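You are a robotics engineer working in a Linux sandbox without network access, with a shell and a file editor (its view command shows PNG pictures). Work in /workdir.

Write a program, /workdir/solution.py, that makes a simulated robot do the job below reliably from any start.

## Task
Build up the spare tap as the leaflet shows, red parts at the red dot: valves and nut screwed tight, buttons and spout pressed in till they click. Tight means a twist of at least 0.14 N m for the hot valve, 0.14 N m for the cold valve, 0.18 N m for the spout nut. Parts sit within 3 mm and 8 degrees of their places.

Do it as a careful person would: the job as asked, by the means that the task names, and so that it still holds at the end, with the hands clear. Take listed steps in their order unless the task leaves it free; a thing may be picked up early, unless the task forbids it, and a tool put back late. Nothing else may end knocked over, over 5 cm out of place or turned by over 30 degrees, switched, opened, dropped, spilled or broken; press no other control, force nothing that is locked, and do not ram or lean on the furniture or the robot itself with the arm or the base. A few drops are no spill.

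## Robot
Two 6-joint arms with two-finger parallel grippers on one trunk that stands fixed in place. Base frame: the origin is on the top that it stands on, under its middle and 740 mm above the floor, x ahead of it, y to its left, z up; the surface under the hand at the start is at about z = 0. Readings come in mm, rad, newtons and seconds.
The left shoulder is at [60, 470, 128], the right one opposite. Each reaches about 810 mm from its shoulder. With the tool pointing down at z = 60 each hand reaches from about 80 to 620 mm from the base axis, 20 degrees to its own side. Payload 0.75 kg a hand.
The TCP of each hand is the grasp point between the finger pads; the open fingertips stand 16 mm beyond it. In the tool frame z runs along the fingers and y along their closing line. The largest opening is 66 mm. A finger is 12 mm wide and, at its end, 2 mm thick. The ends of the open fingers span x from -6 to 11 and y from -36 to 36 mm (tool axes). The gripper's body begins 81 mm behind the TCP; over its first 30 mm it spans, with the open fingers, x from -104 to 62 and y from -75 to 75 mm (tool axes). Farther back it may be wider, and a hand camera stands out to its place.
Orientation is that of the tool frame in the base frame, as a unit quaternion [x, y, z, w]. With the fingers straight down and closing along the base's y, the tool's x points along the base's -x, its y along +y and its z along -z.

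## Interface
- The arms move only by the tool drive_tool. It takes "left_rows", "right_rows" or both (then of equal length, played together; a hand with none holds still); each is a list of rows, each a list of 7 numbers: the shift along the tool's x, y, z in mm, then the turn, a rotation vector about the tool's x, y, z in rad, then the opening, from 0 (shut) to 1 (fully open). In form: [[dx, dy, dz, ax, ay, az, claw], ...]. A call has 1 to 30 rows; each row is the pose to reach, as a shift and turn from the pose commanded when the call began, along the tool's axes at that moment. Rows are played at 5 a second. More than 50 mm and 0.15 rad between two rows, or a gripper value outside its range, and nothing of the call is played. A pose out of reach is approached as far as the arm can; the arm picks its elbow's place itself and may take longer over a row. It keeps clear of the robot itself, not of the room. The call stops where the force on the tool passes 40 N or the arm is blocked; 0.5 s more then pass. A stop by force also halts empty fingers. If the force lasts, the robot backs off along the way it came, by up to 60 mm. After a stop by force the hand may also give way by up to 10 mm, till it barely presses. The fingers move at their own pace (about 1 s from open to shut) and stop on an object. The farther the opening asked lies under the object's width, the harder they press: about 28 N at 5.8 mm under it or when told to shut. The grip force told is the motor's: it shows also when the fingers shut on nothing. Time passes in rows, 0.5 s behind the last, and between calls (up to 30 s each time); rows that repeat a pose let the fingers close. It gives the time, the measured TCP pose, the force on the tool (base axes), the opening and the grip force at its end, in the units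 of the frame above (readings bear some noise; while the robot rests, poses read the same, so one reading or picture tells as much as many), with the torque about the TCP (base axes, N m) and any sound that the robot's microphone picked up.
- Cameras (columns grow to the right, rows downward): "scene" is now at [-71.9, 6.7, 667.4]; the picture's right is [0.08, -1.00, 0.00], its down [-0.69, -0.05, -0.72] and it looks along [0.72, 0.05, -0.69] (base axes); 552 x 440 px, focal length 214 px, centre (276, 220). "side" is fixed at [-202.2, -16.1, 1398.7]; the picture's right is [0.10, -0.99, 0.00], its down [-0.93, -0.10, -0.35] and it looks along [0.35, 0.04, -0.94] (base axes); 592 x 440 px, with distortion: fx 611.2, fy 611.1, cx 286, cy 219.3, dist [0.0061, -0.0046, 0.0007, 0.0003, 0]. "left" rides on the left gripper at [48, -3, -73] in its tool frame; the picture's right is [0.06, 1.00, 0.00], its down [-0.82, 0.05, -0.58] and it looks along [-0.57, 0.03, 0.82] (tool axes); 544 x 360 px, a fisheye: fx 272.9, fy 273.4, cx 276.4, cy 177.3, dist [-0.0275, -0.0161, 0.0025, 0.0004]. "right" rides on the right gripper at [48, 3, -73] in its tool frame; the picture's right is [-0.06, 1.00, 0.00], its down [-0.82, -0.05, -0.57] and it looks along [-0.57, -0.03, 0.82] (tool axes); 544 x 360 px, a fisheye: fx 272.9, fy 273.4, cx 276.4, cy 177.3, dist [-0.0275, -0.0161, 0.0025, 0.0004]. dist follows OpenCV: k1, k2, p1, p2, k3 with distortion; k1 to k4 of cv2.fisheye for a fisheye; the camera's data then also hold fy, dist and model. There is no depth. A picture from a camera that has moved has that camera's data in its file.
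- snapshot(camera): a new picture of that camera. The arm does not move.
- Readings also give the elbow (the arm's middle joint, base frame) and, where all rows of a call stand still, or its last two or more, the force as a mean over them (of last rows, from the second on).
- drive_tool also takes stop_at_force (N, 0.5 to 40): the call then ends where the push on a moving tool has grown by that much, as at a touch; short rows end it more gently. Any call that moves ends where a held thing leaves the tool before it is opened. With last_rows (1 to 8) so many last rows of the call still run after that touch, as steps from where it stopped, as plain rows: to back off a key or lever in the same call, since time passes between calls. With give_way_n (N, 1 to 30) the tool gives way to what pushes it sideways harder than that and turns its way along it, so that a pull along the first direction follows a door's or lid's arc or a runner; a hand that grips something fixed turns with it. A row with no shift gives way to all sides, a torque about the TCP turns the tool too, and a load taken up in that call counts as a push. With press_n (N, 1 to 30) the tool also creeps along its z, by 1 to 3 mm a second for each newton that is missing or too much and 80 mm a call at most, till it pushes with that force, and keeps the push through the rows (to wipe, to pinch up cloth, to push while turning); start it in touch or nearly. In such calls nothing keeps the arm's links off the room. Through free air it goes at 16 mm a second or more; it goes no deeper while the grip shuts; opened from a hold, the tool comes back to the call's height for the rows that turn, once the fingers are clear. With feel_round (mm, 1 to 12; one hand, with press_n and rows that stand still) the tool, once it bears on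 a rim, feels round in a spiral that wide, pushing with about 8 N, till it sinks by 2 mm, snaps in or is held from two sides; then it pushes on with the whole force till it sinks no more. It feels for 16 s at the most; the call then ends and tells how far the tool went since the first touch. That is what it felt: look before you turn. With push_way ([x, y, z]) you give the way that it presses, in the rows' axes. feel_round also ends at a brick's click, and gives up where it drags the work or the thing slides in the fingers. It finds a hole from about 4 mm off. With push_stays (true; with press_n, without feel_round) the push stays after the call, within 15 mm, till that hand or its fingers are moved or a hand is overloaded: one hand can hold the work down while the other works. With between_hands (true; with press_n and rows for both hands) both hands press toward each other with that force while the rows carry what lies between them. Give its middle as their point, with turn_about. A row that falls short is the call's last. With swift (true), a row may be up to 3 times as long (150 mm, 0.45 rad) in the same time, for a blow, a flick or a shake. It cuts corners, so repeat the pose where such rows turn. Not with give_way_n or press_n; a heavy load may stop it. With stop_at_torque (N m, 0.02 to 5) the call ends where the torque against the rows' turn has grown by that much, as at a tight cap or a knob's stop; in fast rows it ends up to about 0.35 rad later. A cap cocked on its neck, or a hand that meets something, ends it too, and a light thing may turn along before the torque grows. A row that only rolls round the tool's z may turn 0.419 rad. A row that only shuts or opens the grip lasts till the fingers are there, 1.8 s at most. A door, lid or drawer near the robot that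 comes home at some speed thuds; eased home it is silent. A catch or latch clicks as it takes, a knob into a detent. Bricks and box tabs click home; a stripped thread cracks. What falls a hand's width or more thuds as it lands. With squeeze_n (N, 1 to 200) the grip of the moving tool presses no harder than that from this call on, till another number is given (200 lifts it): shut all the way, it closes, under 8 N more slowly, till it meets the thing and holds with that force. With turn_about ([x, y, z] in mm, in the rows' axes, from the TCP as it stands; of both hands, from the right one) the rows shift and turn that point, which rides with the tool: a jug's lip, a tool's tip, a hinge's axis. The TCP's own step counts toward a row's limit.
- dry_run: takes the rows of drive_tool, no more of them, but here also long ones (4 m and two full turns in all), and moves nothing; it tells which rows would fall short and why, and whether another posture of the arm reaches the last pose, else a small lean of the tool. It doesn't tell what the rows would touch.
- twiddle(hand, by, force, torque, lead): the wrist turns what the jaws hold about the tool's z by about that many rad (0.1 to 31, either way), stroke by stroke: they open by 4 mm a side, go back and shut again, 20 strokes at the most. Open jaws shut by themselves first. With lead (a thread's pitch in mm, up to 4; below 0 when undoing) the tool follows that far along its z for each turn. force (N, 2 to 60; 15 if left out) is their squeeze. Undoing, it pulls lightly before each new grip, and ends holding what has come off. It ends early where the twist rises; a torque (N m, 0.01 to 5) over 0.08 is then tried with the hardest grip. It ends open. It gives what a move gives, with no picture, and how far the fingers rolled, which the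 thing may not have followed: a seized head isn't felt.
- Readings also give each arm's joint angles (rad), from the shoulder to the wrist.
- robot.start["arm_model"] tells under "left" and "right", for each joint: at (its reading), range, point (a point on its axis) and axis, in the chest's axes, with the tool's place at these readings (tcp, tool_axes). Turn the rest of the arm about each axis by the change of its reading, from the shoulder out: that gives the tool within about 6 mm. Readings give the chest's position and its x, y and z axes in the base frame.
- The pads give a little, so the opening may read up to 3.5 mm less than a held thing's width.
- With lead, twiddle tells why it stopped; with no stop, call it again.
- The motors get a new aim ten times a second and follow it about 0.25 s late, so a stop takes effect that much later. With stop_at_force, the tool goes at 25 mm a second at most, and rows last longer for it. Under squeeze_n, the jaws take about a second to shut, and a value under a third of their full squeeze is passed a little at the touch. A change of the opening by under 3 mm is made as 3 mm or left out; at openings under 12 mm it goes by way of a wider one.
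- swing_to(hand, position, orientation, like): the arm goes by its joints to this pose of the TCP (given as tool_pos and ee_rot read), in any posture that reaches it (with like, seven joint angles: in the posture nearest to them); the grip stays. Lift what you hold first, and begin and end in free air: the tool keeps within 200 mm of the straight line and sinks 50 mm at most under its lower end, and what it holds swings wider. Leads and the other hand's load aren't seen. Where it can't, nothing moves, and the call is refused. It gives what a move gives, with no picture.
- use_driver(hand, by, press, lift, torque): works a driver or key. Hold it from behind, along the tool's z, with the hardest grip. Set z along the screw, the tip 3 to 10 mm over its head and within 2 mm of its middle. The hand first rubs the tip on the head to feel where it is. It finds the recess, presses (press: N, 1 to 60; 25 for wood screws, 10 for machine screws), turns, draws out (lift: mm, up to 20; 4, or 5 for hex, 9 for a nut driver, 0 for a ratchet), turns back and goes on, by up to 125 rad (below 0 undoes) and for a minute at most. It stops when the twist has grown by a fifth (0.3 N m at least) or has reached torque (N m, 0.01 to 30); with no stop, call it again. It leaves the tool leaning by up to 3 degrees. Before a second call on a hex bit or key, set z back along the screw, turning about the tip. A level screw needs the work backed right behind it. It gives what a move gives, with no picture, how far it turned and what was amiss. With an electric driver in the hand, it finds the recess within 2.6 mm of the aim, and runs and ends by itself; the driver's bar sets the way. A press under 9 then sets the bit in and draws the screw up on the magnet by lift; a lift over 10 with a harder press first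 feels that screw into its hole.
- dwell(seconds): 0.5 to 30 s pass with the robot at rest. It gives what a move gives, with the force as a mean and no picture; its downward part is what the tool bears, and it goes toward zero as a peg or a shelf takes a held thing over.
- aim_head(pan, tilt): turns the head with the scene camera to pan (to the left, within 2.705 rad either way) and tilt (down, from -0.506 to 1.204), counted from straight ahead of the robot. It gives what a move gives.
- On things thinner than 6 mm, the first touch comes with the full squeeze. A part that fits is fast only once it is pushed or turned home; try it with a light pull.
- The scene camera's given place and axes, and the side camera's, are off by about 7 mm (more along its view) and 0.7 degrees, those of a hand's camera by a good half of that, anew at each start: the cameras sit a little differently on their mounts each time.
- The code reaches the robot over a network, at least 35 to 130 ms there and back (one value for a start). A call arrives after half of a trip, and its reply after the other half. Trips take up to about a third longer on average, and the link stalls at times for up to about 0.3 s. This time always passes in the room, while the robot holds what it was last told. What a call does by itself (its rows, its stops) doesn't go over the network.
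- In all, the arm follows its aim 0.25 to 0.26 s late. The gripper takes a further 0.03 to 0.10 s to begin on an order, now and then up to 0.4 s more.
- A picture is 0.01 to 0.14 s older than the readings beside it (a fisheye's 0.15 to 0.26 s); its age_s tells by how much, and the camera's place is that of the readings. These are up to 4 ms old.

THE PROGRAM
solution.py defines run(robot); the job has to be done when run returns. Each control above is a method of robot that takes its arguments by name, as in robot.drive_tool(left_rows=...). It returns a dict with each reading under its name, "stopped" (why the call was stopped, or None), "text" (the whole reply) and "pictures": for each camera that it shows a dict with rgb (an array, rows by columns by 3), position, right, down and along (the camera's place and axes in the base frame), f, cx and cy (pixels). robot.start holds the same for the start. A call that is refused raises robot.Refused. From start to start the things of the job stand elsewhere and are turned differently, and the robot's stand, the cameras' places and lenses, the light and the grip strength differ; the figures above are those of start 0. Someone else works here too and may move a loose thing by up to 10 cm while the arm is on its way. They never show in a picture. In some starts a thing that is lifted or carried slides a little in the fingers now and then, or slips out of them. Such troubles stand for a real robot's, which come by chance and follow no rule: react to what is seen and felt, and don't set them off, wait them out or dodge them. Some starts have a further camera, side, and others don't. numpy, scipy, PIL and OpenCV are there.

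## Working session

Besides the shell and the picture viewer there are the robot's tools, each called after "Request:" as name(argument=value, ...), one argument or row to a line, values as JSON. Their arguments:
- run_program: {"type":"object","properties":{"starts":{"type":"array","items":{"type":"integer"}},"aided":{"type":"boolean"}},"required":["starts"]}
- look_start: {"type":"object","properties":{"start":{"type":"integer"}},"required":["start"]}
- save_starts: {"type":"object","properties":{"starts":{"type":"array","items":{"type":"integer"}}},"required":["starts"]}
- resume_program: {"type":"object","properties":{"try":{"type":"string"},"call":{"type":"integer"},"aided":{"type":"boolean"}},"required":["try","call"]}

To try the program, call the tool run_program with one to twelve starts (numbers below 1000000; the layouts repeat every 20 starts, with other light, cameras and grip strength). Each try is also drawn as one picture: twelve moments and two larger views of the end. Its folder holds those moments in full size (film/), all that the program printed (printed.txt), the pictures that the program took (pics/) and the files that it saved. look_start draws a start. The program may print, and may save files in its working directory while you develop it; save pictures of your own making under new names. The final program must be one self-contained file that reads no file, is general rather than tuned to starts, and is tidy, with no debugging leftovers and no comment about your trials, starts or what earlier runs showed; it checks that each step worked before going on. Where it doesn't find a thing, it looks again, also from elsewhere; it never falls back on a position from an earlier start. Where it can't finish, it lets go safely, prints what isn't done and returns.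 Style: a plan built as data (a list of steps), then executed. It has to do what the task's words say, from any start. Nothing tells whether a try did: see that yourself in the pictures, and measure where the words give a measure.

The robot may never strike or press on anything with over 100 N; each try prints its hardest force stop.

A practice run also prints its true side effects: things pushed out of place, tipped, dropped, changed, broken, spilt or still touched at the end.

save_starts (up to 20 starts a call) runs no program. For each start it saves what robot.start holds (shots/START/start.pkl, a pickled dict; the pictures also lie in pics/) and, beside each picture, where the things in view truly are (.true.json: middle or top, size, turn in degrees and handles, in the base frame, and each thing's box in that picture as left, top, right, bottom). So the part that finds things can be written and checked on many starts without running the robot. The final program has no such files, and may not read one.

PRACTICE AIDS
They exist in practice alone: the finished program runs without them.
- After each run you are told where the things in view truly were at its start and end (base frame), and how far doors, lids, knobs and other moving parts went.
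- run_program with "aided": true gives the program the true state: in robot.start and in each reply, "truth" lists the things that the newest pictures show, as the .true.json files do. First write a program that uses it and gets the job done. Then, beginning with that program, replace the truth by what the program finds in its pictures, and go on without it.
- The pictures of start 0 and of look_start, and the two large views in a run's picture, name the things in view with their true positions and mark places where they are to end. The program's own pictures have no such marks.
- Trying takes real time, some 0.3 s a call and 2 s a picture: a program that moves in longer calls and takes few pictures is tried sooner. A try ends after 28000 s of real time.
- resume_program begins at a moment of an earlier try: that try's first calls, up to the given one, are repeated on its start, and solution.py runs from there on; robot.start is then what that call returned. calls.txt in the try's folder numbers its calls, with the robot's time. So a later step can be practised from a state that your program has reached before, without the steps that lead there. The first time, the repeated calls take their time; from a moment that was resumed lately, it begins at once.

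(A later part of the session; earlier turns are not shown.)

```bash
cd /workdir; sed -n 1,420p src/h_skills.py
```

```text
# ---------------------------------------------------------------------------
# Handling the parts
# ---------------------------------------------------------------------------

# How a part is held: the fingertips' height over its foot, the width that the jaws read, their
# squeeze, and the place of its axis along the tool's x.
Hold = namedtuple("Hold", "tip width squeeze offset", defaults=(200, 2.4))
HOLDS = {
    "jumper": Hold(26, 6.5), "washer": Hold(-3, 28), "valve": Hold(29, 19.5, offset=1.2), "seal": Hold(-3, 24.5, 5),
    "nut": Hold(5, 35, 14, 1.2), "shroud": Hold(18, 37), "head": Hold(4, 23.3, offset=3.2), "button": Hold(2.5, 16.6),
    "spout": Hold(100, 15.5)}

# How a part goes in, as heights of its foot over the body's: what it has to clear, the stages
# on its way down, and where it ends.
Fit = namedtuple("Fit", "top stages seat")
FITS = {
    "jumper": Fit(58, (51.5, 43, 36), 36), "washer": Fit(71, (58.1,), 56), "valve": Fit(71, (66.5, 55), 48.3),
    "seal": Fit(64, (64,), 62.3), "nut": Fit(66, (58.5,), 53), "shroud": Fit(117.5, (79, 72, 58), 58),
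    "head": Fit(117.5, (113, 106.5, 92), 92), "button": Fit(117.5, (112.5,), 111),
    "spout": Fit(71.5, (66.5, 57, 47, 39.5), 34.8)}
RINGS = {"washer": 1.3, "seal": 0.7}  # mm that a seated ring may be off its port's middle

# A thread's pitch, the hold for the last twist, that twist in N m, and the most that it grows by in a rad.
Thread = namedtuple("Thread", "pitch hold twist stiffness")
THREADS = {"valve": Thread(1.75, Hold(15.5, 24, offset=1.2), 0.23, 2),
           "nut": Thread(1.5, Hold(5, 35, offset=1.2), 0.3, 7)}

# A grip: the tool's pose in the part's frame, from where in that frame the hand comes, how much
# wider than the part it opens, and how much worse than the usual one the grip is.
Grip = namedtuple("Grip", "tool approach hold spare cost", defaults=(20, 0))
Choice = namedtuple("Choice", "cost arm grip")
LEANS = np.radians(np.arange(-180, 180, 10))
HEAD_BY_ITS_ENDS = Hold(7, 56.5)
CRAMPED = 300  # the cost of a grip from which on the part is better moved first
SNAGGED = 2000  # the least cost of a grip in which the fingers meet something else
OFFSETS = np.array([(x, y, 0) for x in np.linspace(-3, 3, 25) for y in np.linspace(-3, 3, 25)])  # where to try a port


def nearness(spot, reach):
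    return np.exp(-0.5 * ((OFFSETS[:, :2] - spot) ** 2).sum(1) / reach ** 2)


def grip_from_above(kind, yaw, hold=None, lean=0.0):
    hold = hold or HOLDS[kind]
    tool = pose((hold.tip + 6) * Z, rot(yaw * Z) @ rot(lean * Y) @ DOWN) @ pose([-hold.offset, 0, 6 - TIP])
    return Grip(tool, Z * max(SKINS[kind][:, 2].max() - hold.tip + 14, 30), hold)


def grounded(part, grips):
    """The grips that can come straight down on the part as it lies, raised till the fingertips clear the ground."""
    heights, up = apply(part.place, part.skin)[:, 2], part.place[2, :3]
    on_stand = part.stand and np.linalg.norm((part.place - part.stand.place)[:2, 3]) < 4
    for grip in grips:
        for spare in (20, 9):
            tips = apply(part.place @ grip.tool, fingertips(grip.hold.width + spare))[:, 2].min()
            rise = max(heights.min() - (4 if on_stand else 0.5) - tips, 0)
            if rise < 5 and up @ grip.tool[:3, 2] < -0.6:
                yield Grip(pose(rise * up) @ grip.tool, up * max(heights.max() - tips + 14, 30), grip.hold, spare,
                           grip.cost + 6 * rise ** 2 + 4 * (20 - spare))


def on_bend(angle):
    """A frame in the spout's tube, this far round its bend, with z along the tube."""
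    return pose([-SPOUT_BEND, 0, SPOUT_STEM], rot(-angle * Y)) @ pose(SPOUT_BEND * X)


def across_tube(frame, yaw, lean):
    return frame @ pose(axes=rot(yaw * Z) @ rot(lean * Y) @ DOWN) @ pose([-2, 0, -5])


def clear_of_spout(tool):
    points = apply(inverse(tool), SKINS["spout"])
    return (hand_gaps(points[points[:, 2] < -25], HOLDS["spout"].width) > -2).all()


def stem_grips():
    """Grips on the spout's stem, best from behind it."""
    grips = []
    for yaw, (rank, lean) in product(YAWS, enumerate(np.radians([-20, -30, 35, 50, 65, 80]))):
        tool = across_tube(pose(HOLDS["spout"].tip * Z), yaw, lean)
        if clear_of_spout(tool):
            approach = -45 * unit(tool[:3, 2] * [1, 1, 0])
            grips.append(Grip(tool, approach, HOLDS["spout"], cost=60 * rank + 40 * angle_between(approach, X)))
    return grips


def swivel_grips():
    """Grips from above across the spout's bend, best where it slopes down to the outlet."""
    ways = [*product([2.5], [0, np.pi], [2.5, 2.1, 1.7]), *product([1.4], YAWS[[0, 2, 10, 12, 14, 22]], [1.4, 1.8])]
    hold = HOLDS["spout"]._replace(squeeze=12)
    return [Grip(across_tube(on_bend(angle), yaw, np.sign(np.cos(yaw)) * lean), 45 * Z, hold, 50, 150 * (2.5 - angle))
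            for angle, yaw, lean in ways]


def bend_grip(side):
    """A grip on the spout's bend from one side, with the fingers closing in its plane and the camera over them."""
    return Grip(across_tube(on_bend(0.7), side * np.pi / 2, 1.3), 45 * side * Y, HOLDS["spout"])


def carrying_grips(part):
    kind = part.kind
    if kind == "spout":
        grips = stem_grips()
        return grips if tilt_of(part.place) < 0.3 else list(grounded(part, grips))
    leans, yaws = (0, 0.3) if kind in ("jumper", "shroud", "button") else (0,), YAWS[3::6] if kind == "head" else YAWS
    return list(grounded(part, [grip_from_above(kind, yaw, lean=lean) for lean in leans for yaw in yaws]))


def turning_grips(part):
    """Grips from all sides. The nearer they come to the usual ones, the more upright the part can be set down."""
    if part.kind == "spout":
        frames, leans = [pose(HOLDS["spout"].tip * Z), *map(on_bend, (0.2, 0.8, 1.4))], (-2, -1.6, -1.2, 1.2, 1.6, 2)
        tools = filter(clear_of_spout, (across_tube(*way) for way in product(frames, YAWS, leans)))
        return list(grounded(part, [Grip(tool, Z, HOLDS["spout"], cost=600) for tool in tools]))
    ways = [(yaw, None, lean) for yaw in heading(part.place[2]) + YAWS for lean in LEANS]
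    if part.kind == "head":
        ways = [(yaw, HEAD_BY_ITS_ENDS, lean) for yaw in YAWS[::6] for lean in LEANS]
        ways += [(yaw, None, lean) for yaw in YAWS[3::6] for lean in (-0.35, 0, 0.35)]
    return list(grounded(part, [grip_from_above(part.kind, *way)._replace(cost=300 * abs(way[2])) for way in ways]))


def opening_for(grip):
    return min(grip.hold.width + grip.spare, FULL_OPENING)


def freeing_shifts(part, room, grip):
    """The shifts over the ground that give a grip on the part more room, each with a cost."""
    def gap(shift):
        return min(room.closing_gap(pose(shift) @ part.place @ grip.tool, grip.hold.width, opening_for(grip)), 5)

    def bumping(shift):
        return np.mean(plan.query(apply(pose(shift) @ part.place, part.skin)[:, :2])[0] < 3)

    plan, least = cKDTree(room.points[room.points[:, 2] < 30, :2]), gap(0 * Z) + 1
    shifts = [distance * rot(yaw * Z) @ X for distance in (6, 11, 17) for yaw in YAWS]
    return [(shift, 60 * (5 - gap(shift)) + 2000 * bumping(shift)) for shift in shifts if gap(shift) > least]


def drawing_grips(part, shifts):
    """Grips with one finger just behind the part, which draws it by one of the shifts as it closes."""
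    skin, middle, back = apply(part.place, part.skin), apply(part.place, part.middle), inverse(part.place)
    heights = np.arange(skin[:, 2].min(), skin[:, 2].max() - 2, 4)
    for (shift, cost), lean, height, aside in product(shifts, (0, -0.3, 0.3), heights, (0, -8, 8, -18, 18)):
        tool = pose(middle, rot((heading(shift) - np.pi / 2) * Z) @ rot(lean * Y) @ DOWN) @ pose(aside * X - PADS)
        tool = raised(tool, height - apply(tool, fingertips(0))[:, 2].min())
        x, y, z = apply(inverse(tool), skin).T
        met, passed = (y[(abs(x - 3.2) < 5 + margin) & (z < TIP - 2 + margin)] for margin in (0, 3))
        spare = 2 * np.linalg.norm(shift) + 5
        if len(met) > 2 and np.ptp(passed) + spare < FULL_OPENING:
            tool = back @ pose(shift) @ tool @ pose(Y * (passed.min() + passed.max()) / 2)
            yield Grip(tool, 45 * back[:3, 2], Hold(0, np.ptp(passed)), spare, cost + 6 * abs(aside) + 600 / len(met))


class Fitter:
    """Does the steps with one arm at a time. A port is given by its y in the body's frame."""

    def __init__(self, robot):
        self.bench = Bench(robot)
        self.arm = self.grip = None
        self.first_round = []
        self.chance = np.random.default_rng(1)

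    # -- getting about

    def room(self, arm=None, but=None):
        return Room(self.bench.things, arm or self.arm, but)

    def rest(self):
        side = self.arm.leftward
        return self.bench.calibration.stand() @ pose([200, 340 * side, 240], rot(-0.7 * side * Z) @ DOWN)

    def travel(self, goal):
        """Goes to a pose; by way of the arm's rest if there is no free way otherwise."""
        room, opening, pace = self.room(), *((self.arm.width, 18) if self.load() else (self.arm.opening, 30))
        path = room.route(goal, opening, pace)
        detour = None if path else room.route(self.rest(), opening, pace)
        if detour:
            self.arm.follow(detour)
            path = room.route(goal, opening, pace)
        if not path:
            raise Setback(f"the {self.arm.side} hand finds no free way")
        self.arm.follow(path)

    def use(self, arm):
        if self.arm not in (None, arm):
            self.travel(self.rest())
        self.arm = arm

    def watch(self, part, least=FAIR_MATCH):
        """Looks, and makes sure that the part is where it is thought to be."""
        self.bench.look(self.arm)
        if part.match < least and not part.placed:
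            raise Lost(f"the {part.kind} isn't where it was")

    def sees_load(self, part, margin=0.1):
        """Looks at the held part. If it matches by the margin better elsewhere, it has slid or swung in the fingers."""
        sighting = self.bench.look(self.arm)
        frame, axis = sighting.frame(part), np.r_[part.place[:3, 2], 0, 0, 0]
        swing = spread([0.5, 0.1, 0.5], [8 if part.kind in RINGS else 1, 8, 2])
        doubt = part.loosened(swing + 9 * np.outer(axis, axis))
        find = locate([sighting.picture], part.solids, frame @ part.place,
                      turning(frame) @ doubt @ turning(frame).T, sighting.scenery(part))
        if find.match > part.match + margin:
            part.place, part.doubt, part.match = inverse(frame) @ find.place, part.doubt + doubt / 25, find.match
        return part.match >= FAINT_MATCH

    def watch_load(self, part):
        if not self.sees_load(part):
            raise Lost(f"the {part.kind} doesn't show in the fingers")

    def spot(self, port, height=0.0, yaw=0.0):
        return self.bench.body.place @ pose([0, port, height], rot(yaw * Z))

    # -- finding

    def hover(self, spot, view, yaws):
        """Brings the handier hand to a view of a spot, turned by one of the yaws. Tells whether it got there."""
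        choices = [(np.inf, None, None)]
        for arm in self.bench.arms.values():
            room = self.room(arm)
            for rank, (rise, yaw) in enumerate(product((0, 30, 60), yaws)):
                tool = spot @ pose(rise * Z, rot(yaw * arm.leftward * Z)) @ view
                if room.gaps(tool, FULL_OPENING).min() > 8:
                    cost = 12 * rank - arm.leftward * spot[1, 3] / 2 + 20 * (arm is not self.arm)
                    choices.append((cost + room.awkwardness([tool], FULL_OPENING), arm, tool))
        cost, arm, tool = min(choices, key=lambda choice: choice[0])
        if cost < np.inf:
            self.use(arm)
            arm.opening = FULL_OPENING
            self.travel(tool)
        return cost < np.inf

    def approach(self, part, yaws, turn=0.0):
        """Brings a hand to where it sees the part well: from above or, if it is tall, from the side."""
        top = np.r_[apply(part.place, part.middle)[:2], apply(part.place, part.skin)[:, 2].max()]
        return self.hover(pose(top, rot(turn * Z)), SIDE_VIEW if top[2] > 150 else CLOSE_UP, yaws)

    def look_round(self):
        spots = ROUND * [1, self.arm.leftward if self.arm else -1, 1]
        sightings = [self.bench.look(self.arm) for spot in spots if self.hover(pose(spot), OVERVIEW, (0, -0.4))]
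        pictures = [sighting.picture for sighting in sightings if sighting.match > FAIR_MATCH]
        if not pictures:
            raise Setback("the hands' pictures don't show the board")
        return pictures

    def inspect(self, part, places, port=None):
        """Looks closely, from several sides, whether a part is near one of these places; if so, it joins the things."""
        things, pictures = self.bench.things, []
        part.place = places[0]
        for yaws in ((0.7, 0.3), (-0.3, 0), (-1.3, -0.9)):
            things.append(part)
            try:
                there = self.approach(part, yaws)
            finally:
                things.remove(part)
            pictures += [self.bench.look(self.arm).picture] if there else []
        find = fits_near(pictures, part, places, scenery_of(things))[0]
        part.place = flipped(part, find.place) if part.kind in RINGS and find.place[2, 2] < 0 else find.place
        part.doubt = 4 * find.doubt
        least = FAINT_MATCH if port is not None and self.sits(part, port) else FAIR_MATCH
        if find.match > least + 0.06 * (len(pictures) < 2):
            things.append(part)
        return part in things

    def pick_out(self, pictures, parts):
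        """Looks for standing parts of one kind, closely where the pictures leave a doubt. Tells which it found."""
        things, kind = self.bench.things, parts[0].kind
        finds = candidates(pictures, parts[0], things)[:len(parts) + 3]
        for find in finds:
            colour = colour_at(pictures, kind, find.place, things)
            part = next((part for part in parts if part not in things and part.colour == colour), None)
            if part and evidence(find) > max([SURE] + [1.8 * evidence(rival) for rival in finds[len(parts):]]):
                part.place, part.doubt = weigh(pictures, part, find.place, things).place, find.doubt
                things.append(part)
            elif part and not taken(find.place, things):
                self.inspect(part, [step @ find.place for step in AROUND])
        return [part for part in parts if part in things]

    def survey(self, parts):
        """Finds all parts, and the port with the red dot."""
        things, pictures = self.bench.things, self.first_round
        for arm in self.bench.arms.values():
            self.arm = arm
            self.bench.look(arm, Picture(self.bench.robot.start["pictures"][arm.side]))
            self.travel(self.rest())
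        for _ in range(3):
            pictures[:] = self.look_round()
            for kind in FINDING_ORDER:
                missing = [part for part in parts if part.kind == kind and part not in things]
                for part in self.pick_out(pictures, missing) if missing else ():
                    part.home = part.place
                    if kind in STANDS and part.place[2, 3] > STANDS[kind].rest - 4:
                        part.stand = Thing(f"{kind} stand", pose(part.place[:3, 3] * [1, 1, 0]), spread(1, 1))
                        things.append(part.stand)
            if all(part in things for part in parts):
                left, right = (redness(pictures, "dot", self.spot(side * DOT_Y), things) for side in (1, -1))
                return np.sign(left - right) * PORT_Y
        raise Setback("no sight of the " + ", ".join(sorted({part.kind for part in parts if part not in things})))

    def find_again(self, part, port):
        """Searches for a lost part. Till it is found, the hands keep clear of its last place."""
        things, last = self.bench.things, part.place
        pictures = self.look_round()
        things.remove(part)
        try:
            for picture in pictures:
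                picture.compare(min(self.first_round, key=lambda first: np.linalg.norm(first.eye - picture.eye)))
                discount(picture, [thing for thing in things if thing.kind not in FIXTURES])
            seat = self.spot(port, FITS[part.kind].stages[-1], self.yaw_of(part))
            for places in leads(pictures, part, seat, things, self.chance):
                if self.inspect(part, places, port):
                    part.lost, part.placed = False, self.sits(part, port)
                    return
            raise Lost(f"no sight of the {part.kind}")
        finally:
            if part.lost:
                part.place = last
                things.append(part)

    # -- taking and letting go

    def best_spot(self, arm, part, port, in_hand):
        """The part's yaw at which the hand has most room to put it in, and the cost of that."""
        def cost(yaw):
            tools = [self.spot(port, height, yaw) @ inverse(in_hand) for height in (fit.top + 10, fit.stages[-1])]
            return room.awkwardness(tools, HOLDS[part.kind].width + 9) + 20 * abs(wrap(yaw)) * (part.kind == "spout")

        fit, room = FITS[part.kind], self.room(arm, but=part)
        yaws = YAWS[::6] if part.kind == "head" else YAWS
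        return min(((yaw, cost(yaw)) for yaw in yaws), key=lambda choice: choice[1])

    def best_grip(self, arm, part, grips, onward=()):
        """The grip with which the arm best takes the part and holds it at some further places, and its cost."""
        def cost(grip):
            tools = [part.place @ pose(share * grip.approach) @ grip.tool for share in (0, 0.5, 1, 1.5)]
            tools += [place @ pose(share * grip.approach) @ grip.tool for place in onward for share in (0, 1)]
            gap = room.closing_gap(tools[0], grip.hold.width, opening_for(grip))
            repeats = sum(np.linalg.norm(step_to(tools[0], old) * [1, 1, 1, 25, 25, 25]) < 10 for old in part.misses)
            known = grip.cost + 400 * repeats + (SNAGGED + 200 * (0.7 - gap)) * (gap < 0.7)
            return known + room.awkwardness(tools, opening_for(grip)) if known < best[1] else np.inf

        room, best = self.room(arm, but=part), (None, np.inf)
        for grip in sorted(grips, key=lambda grip: grip.cost):
            if grip.cost < best[1]:
                best = min(best, (grip, cost(grip)), key=lambda choice: choice[1])
        return best

    def reach_for(self, part, choice):
        """Brings the open hand near to its grip, and looks whether the part is still there."""
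        cost, arm, grip = choice
        if cost == np.inf:
            raise Lost(f"no hand gets at the {part.kind}")
        self.use(arm)
        arm.opening = opening_for(grip)
        self.travel(part.place @ pose(grip.approach) @ grip.tool)
        part.doubt = part.loosened(rough_doubt(part.kind) / 1.5)
        self.watch(part, FAINT_MATCH + 0.02)
        part.misses.append(part.place @ grip.tool)
        return grip

    def straddle(self, part, grip, within):
        """Brings the open fingers from near by to their grip. Round a loose part, they may stay a little short."""
        arm, pads = self.arm, np.array([grip.hold.offset, 0, TIP - 4])
        if np.linalg.norm(arm.miss(part.place @ grip.tool, pads)[:3]) > 5:
            arm.move(part.place @ pose(8 * unit(grip.approach)) @ grip.tool, part.place @ grip.tool, pace=8)
            self.watch(part, FAINT_MATCH)
        try:
            arm.trim(part.place @ grip.tool, pads, within, leeway=1.0)
        except Setback:
            if part.placed or np.linalg.norm(arm.miss(part.place @ grip.tool, pads)[:3]) > 5:
                raise

    def close_on(self, part, grip, within=1.0):
        self.grip = grip
        self.straddle(part, grip, within)
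        self.arm.jaws(0, squeeze_n=grip.hold.squeeze)
        if abs(self.arm.width - grip.hold.width) > 3:
            raise Lost(f"the fingers closed to {self.arm.width:.0f} mm, not on the {part.kind}")
        part.misses.clear()

    def take(self, part, choice):
        self.close_on(part, self.reach_for(part, choice))

    def draw_out(self, part, choice):
        """Draws a hemmed-in part into the open."""
        grip = self.reach_for(part, choice)
        self.straddle(part, grip, 1.5)
        self.arm.jaws(grip.hold.width)
        self.let_go(part, 50 * Z)

    def lift(self, part):
        """Looks where the closing fingers have put the part, and raises it, slowly at first."""
        part.doubt = part.loosened(spread([1, 1, 0.1], [0.5, 0.5, 3]))
        self.bench.look(self.arm)
        part.home, part.placed = part.place, False
        for arm in self.bench.arms.values():
            arm.clicked = False
        part.hand_to(self.arm)
        part.place[:3, 3] -= Y * apply(part.place @ self.grip.tool, PADS)[1]
        heights = (2, 4, 6, 9, 14, 50 if part.kind == "spout" else 30)
        self.arm.move(*[raised(self.arm.tool(), height) for height in heights], pace=10)
        self.watch_load(part)

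    def choose_hand(self, part, grips, port=None, onward=()):
        """The easiest way to take the part and, given a port, to put it in."""
        choices = []
        for arm in self.bench.arms.values():
            grip, cost = self.best_grip(arm, part, grips, onward)
            later = self.best_spot(arm, part, port, inverse(grip.tool))[1] if cost < np.inf and port is not None else 0
            choices.append((cost + later + 5 * (arm is not self.arm), cost if later < np.inf else later, arm, grip))
        return Choice(*min(choices, key=lambda choice: choice[0])[1:])

    def fetch(self, part, port):
        """Picks the part up, ready to be put in. One that lies badly is first drawn out, or stood on a free spot."""
        for _ in range(8):
            choice = usual = self.choose_hand(part, carrying_grips(part), port)
            if usual.cost > CRAMPED:
                choice = min(usual, self.choose_hand(part, turning_grips(part)), key=lambda choice: choice.cost)
```

```bash
cd /workdir; sed -n 420,790p src/h_skills.py; cat src/y_plan.py
```

```text
                choice = min(usual, self.choose_hand(part, turning_grips(part)), key=lambda choice: choice.cost)
            shifts = freeing_shifts(part, self.room(but=part), choice.grip) if SNAGGED < choice.cost < np.inf else []
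            drawing = self.choose_hand(part, list(drawing_grips(part, shifts)))
            if drawing.cost + SNAGGED / 2 < choice.cost:
                self.draw_out(part, drawing)
            else:
                self.take(part, choice)
                self.lift(part)
                if choice is usual:
                    return
                self.put_down(part, self.free_spot(part, port))
            part.home, part.lost = laid_down(part, part.place), True
            self.find_again(part, port)
        raise Lost(f"the {part.kind} doesn't come to stand")

    def free_spot(self, part, port):
        """A roomy place near its port for the held part. There it stands as upright as the hand can lean or,
        if it would topple, it lies with its top toward the arm, which then leans further to take it."""
        def cost(tool):
            place = tool @ part.place
            stands = tilt_of(place) < {"valve": 0.25, "spout": 0}.get(part.kind, 0.62)
            lying = 1 + abs(tilt_of(place) - 1.6) + angle_between(place[:3, 2], arm.shoulder() - place[:3, 3]) / 4
            lying += abs(place[2, 0]) * (part.kind == "spout")
            awkward = room.awkwardness([tool, raised(tool, 60)], arm.width + 9)
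            return awkward + 400 * (tilt_of(place) if stands else lying)

        def drawback(spot):
            handy = any(other.reaches(spot) and other.reaches(self.spot(port, 60)[:3, 3])
                        for other in self.bench.arms.values())
            crowded = max(space - room.tree.query(spot + 15 * Z)[0], 0)
            return np.hypot(spot[0] + 60, spot[1] - 2 * port) + crowded ** 2 - 800 * handy

        arm, room, space = self.arm, self.room(), 105 if part.kind == "spout" else 55
        spots = sorted((drawback(spot), *spot) for spot in TILES * [0.8, 0.88, 0] if arm.reaches(spot))
        turns = [rot(yaw * Z) @ rot(lean * Y) @ DOWN for yaw in YAWS[::2] for lean in np.radians(np.arange(-56, 57, 7))]
        choices = []
        for extra, *spot in spots[:5]:
            for turn in turns:
                tool = pose(spot - turn @ apply(part.place, part.middle), turn)
                tool = raised(tool, 0.7 - room.lowest(tool))
                choices.append((extra + cost(tool), tool @ part.place))
        return min(choices, key=lambda choice: choice[0])[1]

    def put_down(self, part, place):
        self.travel(raised(place, 40) @ inverse(part.place))
        self.sees_load(part)
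        self.arm.move(*[raised(place, height) @ inverse(part.place) for height in (6, 3, 0)], pace=8)
        self.let_go(part, 50 * Z)

    def let_go(self, part, away):
        """Opens the fingers a little and draws them away by this step."""
        if part.holder:
            part.hand_to(None)
        self.arm.release(self.arm.width + 9)
        self.arm.move(pose(away) @ self.arm.tool(), pace=12)

    # -- setbacks

    def load(self):
        return next((thing for thing in self.bench.things if thing.holder), None)

    def back_off(self):
        """Keeps what is still held, lets go of anything else, and raises the hand."""
        arm, part = self.arm, self.load()
        arm.jaws(arm.opening)
        if part and abs(arm.width - self.grip.hold.width) > 3:
            part.hand_to(None)
            part.lost = True
        arm.release(0 if self.load() else arm.width + 9)
        room = self.room()
        arm.move(room.above(arm.tool(), max(CROSSING, room.lowest(arm.tool()) + 25)), pace=12)

    def recover(self, part, port, lost):
        """Makes ready for a new try. A part that was placed is first looked for in its port. One that is still held
        is looked at away from the work, where nothing behind it misleads, and laid down if it hangs badly."""
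        if not part.holder and (lost or not part.placed):
            part.lost, part.placed = not part.placed, False
        self.back_off()
        if part.holder:
            self.travel(self.rest())
            if not self.sees_load(part, margin=0.02) or self.best_spot(self.arm, part, port, part.place)[1] == np.inf:
                self.put_down(part, self.free_spot(part, port))
                part.lost = True
        if part.lost:
            self.find_again(part, port)

    def withdraw(self, after_setback):
        """Puts back what is still held, and takes the hand away from the work."""
        if self.arm:
            if after_setback:
                self.back_off()
            if self.load():
                self.put_down(self.load(), self.load().home)
            self.travel(self.rest())

    # -- putting in

    def misfit(self, part, port, height=0.0):
        """How many mm the part's foot is beside and above a height in a port, and how many degrees it is askew."""
        place = inverse(self.spot(port, height)) @ part.where()
        turn = abs(wrap(heading(place[:3, 0]), np.pi / 2)) * (part.kind == "head")
        return np.hypot(*place[:2, 3]), place[2, 3], np.degrees(max(tilt_of(place), turn))

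    def sits(self, part, port, height=None, within=3.0):
        """Whether the part is in its port by itself, as deep as it goes unpressed or down to the given height."""
        beside, above, askew = self.misfit(part, port, height or FITS[part.kind].stages[-1])
        return not part.holder and max(beside, above, askew / 2.3) < within and above > -15

    def bring(self, part, port):
        """Fetches the part and holds it over its port. Tells the yaw that it is to go in with."""
        if not part.holder:
            self.fetch(part, port)
        fit = FITS[part.kind]
        yaw, _ = self.best_spot(self.arm, part, port, part.place)
        self.travel(self.spot(port, fit.top + 14, yaw) @ inverse(part.place))
        self.watch_load(part)
        over = min(fit.stages[0] + 11, fit.top + 7)
        self.arm.move(*[self.spot(port, height, yaw) @ inverse(part.place) for height in (fit.top + 7, over)], pace=10)
        self.watch_load(part)
        return yaw

    def put_in(self, part, port):
        """Brings the part down into its port, stage by stage; it is still held at the end. Where it catches,
        it is lifted and set down where the way in is then most likely to be."""
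        yaw, stages = self.bring(part, port), FITS[part.kind].stages
        arm, chances, offset = self.arm, nearness(0, 0.8), np.zeros(3)
        for height in stages:
            for attempt in range(14):
                foot, before, offset = part.place[:3, 3], offset, OFFSETS[chances.argmax()]
                step = arm.miss(self.spot(port, height - 1) @ pose(before, rot(yaw * Z)) @ inverse(part.place), foot)
                step[3:] *= height == stages[0]
                if attempt:
                    step *= [0.6, 0.6, 0, 0.3, 0.3, 0.3]
                    step[2] = np.clip(arm.force[2] / 4 - 1.5, -1.5, 1.5)
                rise = 14 if height == stages[0] else 11 if attempt else -step[2]
                arm.peck(step + np.r_[offset - before, 0, 0, 0], foot, rise)
                if attempt % 3 == 1 or height == stages[-1]:
                    self.watch_load(part)
                reached = (inverse(self.spot(port, height)) @ part.where())[:3, 3]
                if reached[2] < 1.8:
                    chances = chances * nearness(reached[:2], 1.0)
                    break
                chances = chances * (1 - 0.6 * nearness(reached[:2], 0.6))
            else:
                raise Setback(f"the {part.kind} doesn't go in")
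        part.placed = True

    def check(self, part, port, height):
        """Looks whether the part sits in its port."""
        part.place = self.spot(port, height, self.yaw_of(part))
        part.doubt = spread([1, 1, 1.5], [1.5, 1.5, 12])
        self.watch(part, FAINT_MATCH)
        if not self.sits(part, port, height, within=2.2):
            raise Setback("the {} sits {:.1f} mm beside and {:.1f} mm above its place, {:.0f} degrees askew".format(
                part.kind, *self.misfit(part, port, height)))

    def lay_in(self, part, port):
        if not self.sits(part, port, within=2.2):
            self.put_in(part, port)
            self.let_go(part, grip_from_above(part.kind, 0).approach)
            self.check(part, port, FITS[part.kind].stages[-1])

    # -- rings

    def drop_ring(self, part, port):
        """Lets the ring go with the fingertips just over the port's rim."""
        yaw, rim = self.bring(part, port), FITS[part.kind].stages[0]
        for within in (1.5, 0.4):
            goal = self.spot(port, 0, yaw) @ inverse(part.place)
            goal = raised(goal, rim + 1.7 - self.room().lowest(goal))
            self.arm.trim(goal, part.place[:3, 3], within, leeway=within + 0.4)
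            self.watch_load(part)
        self.let_go(part, 30 * Z)

    def ring_grip(self, part, yaws):
        grips = [grip_from_above(part.kind, yaw) for yaw in yaws]
        return self.best_grip(self.arm, part, grips)[0] or grips[0]

    def view_ring(self, part, port):
        """Looks from two sides at a ring that lies on its port."""
        part.place = self.spot(port, FITS[part.kind].seat)
        part.doubt = spread([2, 2, 0.5], [2, 2, 1])
        self.bench.look(self.arm)
        seen, yaw = part.match > FAINT_MATCH, heading((inverse(part.place) @ self.arm.tool())[:3, 0])
        grip = self.ring_grip(part, yaw + np.array([-1.7, -1.3, 1.3, 1.7]))
        self.travel(part.place @ pose(grip.approach) @ grip.tool)
        self.watch(part, 0 if seen else FAINT_MATCH)

    def centre_ring(self, part, port):
        """Pushes a ring that lies on the rim to the port's middle, with fingers that close on that middle."""
        arm, hold, middle = self.arm, HOLDS[part.kind], self.spot(port, FITS[part.kind].stages[0] + 1)
        aside = (inverse(middle) @ part.place)[:2, 3]
        yaw, part.place = heading(aside) + np.pi / 2, middle
        grip = self.ring_grip(part, (yaw, yaw + np.pi))
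        arm.opening = hold.width + 10 + 2 * np.linalg.norm(aside)
        self.travel(middle @ pose(8 * Z) @ grip.tool)
        self.bench.look(arm)
        arm.trim(middle @ grip.tool, np.array([hold.offset, 0, TIP]), 0.5, leeway=0.6)
        arm.jaws(2 * part.skin[:, 0].max())
        self.let_go(part, 30 * Z)

    def lay_ring(self, part, port):
        if part.holder or self.misfit(part, port)[0] > 9:
            self.drop_ring(part, port)
        for slack in (1, 1.1, 1.25, 1.4, 1.6):
            self.view_ring(part, port)
            if self.misfit(part, port)[0] < slack * RINGS[part.kind]:
                return
            self.centre_ring(part, port)
        raise Setback(f"the {part.kind} doesn't sink into its seat")

    # -- screwing

    def free_rolls(self, part, opening):
        """How far the open hand can roll back and on from where it is, in rad."""
        room, tool, reach = self.room(but=part), self.arm.tool(), []
        least = min(room.gaps(tool, opening).min(), 6) - 3
        for way in (-1, 1):
            angles = np.arange(0, 2.85 - way * self.arm.rolled(), 0.1)
            tight = [room.gaps(tool @ pose(axes=rot(way * angle * Z)), opening).min() < least for angle in angles]
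            reach.append(way * 0.1 * max(np.argmax(tight + [True]) - 1, 0))
        return reach

    def regrip(self, part, port, hold, most):
        """Lets go of a screwed part, rolls back and takes it again. Tells the twist that the wrist's friction shows."""
        arm = self.arm
        arm.release(max(hold.width, arm.width) + 12)
        arm.roll(max(self.free_rolls(part, arm.width)[0], -most))
        friction = abs(arm.twist())
        part.place = self.spot(port, (inverse(self.spot(port)) @ part.place)[2, 3], heading(part.place[:3, 0]))
        part.doubt = spread([0.3, 0.3, 1.0], [0.3, 0.3, 20])
        self.watch(part, FAINT_MATCH)
        yaw = heading((inverse(part.place) @ arm.tool())[:3, 1]) - np.pi / 2
        self.close_on(part, grip_from_above(part.kind, yaw, hold), 0.8)
        return friction

    def tighten(self, part, port):
        """Twists on in small steps. Tells whether the part withstood the whole twist three times running."""
        thread, arm, withstood = THREADS[part.kind], self.arm, 0
        goal = thread.twist + self.regrip(part, port, thread.hold, most=1.5)
        end = arm.rolled() + min(self.free_rolls(part, arm.width)[1], 1.5)
        for _ in range(60):
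            arm.roll(max(goal + 0.08 - max(arm.twist(), 0), 0.01) / thread.stiffness)
            withstood = withstood + 1 if arm.twist() >= goal else 0
            if withstood == 3 or arm.rolled() > end:
                break
        return withstood == 3

    def screw_in(self, part, port):
        thread, fit = THREADS[part.kind], FITS[part.kind]
        if self.sits(part, port):
            self.take(part, self.choose_hand(part, carrying_grips(part)))
        else:
            self.put_in(part, port)
            part.hand_to(None)
        arm, friction = self.arm, 0.05
        for _ in range(16):
            start, angle = arm.rolled(), self.free_rolls(part, arm.width)[1]
            stopped = arm.roll(angle, angle * thread.pitch / (2 * np.pi), rate=0.25, stop_at_torque=0.12)
            turned = arm.rolled() - start
            part.place = part.place @ pose(-Z * turned * thread.pitch / (2 * np.pi), rot(-turned * Z))
            if (stopped or arm.twist() > friction + 0.11) and self.tighten(part, port):
                break
            friction = self.regrip(part, port, HOLDS[part.kind], most=6)
        else:
            raise Setback(f"the {part.kind} doesn't come tight")
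        self.let_go(part, grip_from_above(part.kind, 0, thread.hold).approach)
        self.check(part, port, fit.seat)

    # -- pressing

    def clicked(self):
        """Whether something has clicked since the last part was picked up."""
        return any(arm.clicked for arm in self.bench.arms.values())

    def press(self, point):
        """Presses down harder and harder with a point of the tool's frame, till something clicks."""
        arm, start = self.arm, self.arm.tool()
        for force in np.arange(4, 36, 1.5):
            arm.bear(force, point, start)
            if self.clicked() or np.linalg.norm(arm.miss(start, point)[:3]) > 9:
                break
        end = arm.tool()
        for share in (0.5, 0.1, 0):
            arm.bear(share * force, point, end)

    def press_button(self, part, port):
        self.lay_in(part, port)
        arm, tips = self.arm, np.array([3.2, 0, TIP])
        top = part.place @ pose(part.skin[:, 2].max() * Z)
        goal = pose(top[:3, 3], rot(Z * heading(-arm.tool()[:3, 0])) @ DOWN) @ pose(-tips)
        arm.jaws(0, squeeze_n=200)
        arm.move(raised(goal, 25), raised(goal, 8), pace=8)
        for height in (6, 3, -2):
            arm.peck(arm.miss(raised(goal, height), tips), tips)
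        self.press(tips)
        arm.move(raised(arm.tool(), 25), pace=12)
        arm.jaws(40)
        if not self.clicked():
            raise Setback("the button doesn't click")

    # -- the spout

    def yaw_of(self, part):
        return heading((inverse(self.bench.body.place) @ part.place)[:3, 0])

    def loose_spout(self, port, yaw):
        """The spout's place in its port before it is pressed: it leans toward its outlet."""
        return self.spot(port, FITS["spout"].seat + 1, yaw) @ nudge(np.r_[0, 0, 0, -0.04 * Y], 20 * Z)

    def view_spout(self, part, port):
        """Looks at the loose spout from a slant, where its shine misleads least."""
        if not self.approach(part, (-0.85, 0.85, -2.3, 2.3), self.yaw_of(part)):
            raise Setback("no hand gets a view of the spout")
        play = part.doubt = spread([0.5, 0.5, 1.5], [1, 1, 8])
        part.place = self.loose_spout(port, self.yaw_of(part))
        sighting = self.bench.look(self.arm)
        if part.match < FAIR_MATCH:
            places, scenery = [self.loose_spout(port, yaw) for yaw in YAWS], sighting.scenery(part)
            finds = [locate([sighting.picture], part.solids, place, play, scenery) for place in places]
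            part.place = max(finds, key=evidence).place
            self.watch(part, FAINT_MATCH + 0.02)

    def leave_spout(self, part):
        self.let_go(part, -45 * unit(self.arm.tool()[:3, 2] * [1, 1, 0]))

    def swivel(self, part, port):
        """Leads the loose spout toward the front between the fingers, which then close on it there."""
        yaw = self.yaw_of(part)
        for goal in (0, 0.5 * yaw, 0.75 * yaw):
            places = [self.loose_spout(port, angle) for angle in np.linspace(yaw, goal, 16)]
            cost, arm, grip = choice = self.choose_hand(part, swivel_grips(), onward=places[3::3])
            if cost < CRAMPED:
                break
        self.take(part, choice)
        arm.jaws(arm.width + 4)
        arm.move(*[place @ grip.tool for place in places[1:]])
        part.place, part.doubt = places[-1], rough_doubt(part.kind)
        self.bench.look(arm)
        part.place = self.loose_spout(port, goal)
        arm.trim(part.place @ grip.tool, PADS, 0.6, leeway=1.5)
        arm.jaws(0)
        arm.jaws(arm.width + 12)
        self.let_go(part, grip.approach)

    def fit_spout(self, part, port):
        if not self.sits(part, port, within=5):
            self.put_in(part, port)
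            self.leave_spout(part)
        self.view_spout(part, port)
        for _ in range(5):
            self.swivel(part, port)
            self.view_spout(part, port)
            if abs(self.yaw_of(part)) < np.radians(5):
                break
        else:
            raise Setback("the spout doesn't turn to the front")
        part.place = self.loose_spout(port, 0)
        self.take(part, self.choose_hand(part, [bend_grip(1), bend_grip(-1)]))
        upright = self.spot(port, (inverse(self.spot(port)) @ part.place)[2, 3], self.yaw_of(part))
        self.arm.move(upright @ inverse(part.place) @ self.arm.tool(), pace=3)
        part.place = upright
        self.press(apply(inverse(self.arm.tool()), [*upright[:2, 3], self.arm.tool()[2, 3]]))
        self.leave_spout(part)
        if not self.clicked():
            raise Setback("the spout doesn't click")


# ---------------------------------------------------------------------------
# The plan
# ---------------------------------------------------------------------------

HOT, MIDDLE, COLD = 1, 0, -1  # the ports, counted toward the red dot
ATTEMPTS = 7
Step = namedtuple("Step", "text skill kind port colour", defaults=(None,))
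PLAN = [
    Step("jumper into the hot port", Fitter.lay_in, "jumper", HOT),
    Step("jumper into the cold port", Fitter.lay_in, "jumper", COLD),
    Step("washer onto the cold port", Fitter.lay_ring, "washer", COLD),
    Step("washer onto the hot port", Fitter.lay_ring, "washer", HOT),
    Step("hot valve screwed tight", Fitter.screw_in, "valve", HOT, "red"),
    Step("cold valve screwed tight", Fitter.screw_in, "valve", COLD, "blue"),
    Step("seal onto the middle port", Fitter.lay_ring, "seal", MIDDLE),
    Step("spout nut screwed tight", Fitter.screw_in, "nut", MIDDLE),
    Step("shroud over the cold valve", Fitter.lay_in, "shroud", COLD),
    Step("shroud over the hot valve", Fitter.lay_in, "shroud", HOT),
    Step("cross head onto the hot valve", Fitter.lay_in, "head", HOT),
    Step("cross head onto the cold valve", Fitter.lay_in, "head", COLD),
    Step("blue button pressed in", Fitter.press_button, "button", COLD, "blue"),
    Step("red button pressed in", Fitter.press_button, "button", HOT, "red"),
    Step("spout pressed in", Fitter.fit_spout, "spout", MIDDLE),
]


def carry_out(fitter, step, part, port):
    """Tries a step till it has worked."""
    setback = None
    for _ in range(ATTEMPTS):
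        try:
            if setback:
                fitter.recover(part, port, isinstance(setback, Lost))
            return step.skill(fitter, part, port)
        except (Setback, fitter.bench.robot.Refused) as error:
            print(f"{step.text}: {error}")
            setback = error
    raise setback


def run(robot):
    fitter, waiting = None, list(PLAN)
    try:
        fitter = Fitter(robot)
        spare = [Thing(step.kind, colour=step.colour) for step in PLAN]
        hot_port = fitter.survey(spare)
        for step in PLAN:
            port = step.port * hot_port
            part = min((part for part in spare if (part.kind, part.colour) == (step.kind, step.colour)),
                       key=lambda part: abs(part.place[1, 3] - port))
            spare.remove(part)
            carry_out(fitter, step, part, port)
            waiting.remove(step)
    except Exception as error:  # whatever it is, the hand still has to let go
        print(f"Giving up: {error}")
    try:
        if fitter:
            fitter.withdraw(after_setback=bool(waiting))
    except (Setback, robot.Refused) as error:
        print(f"The hands aren't clear: {error}")
    print("Not done: " + "; ".join(step.text for step in waiting) if waiting else "The tap is built.")
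```

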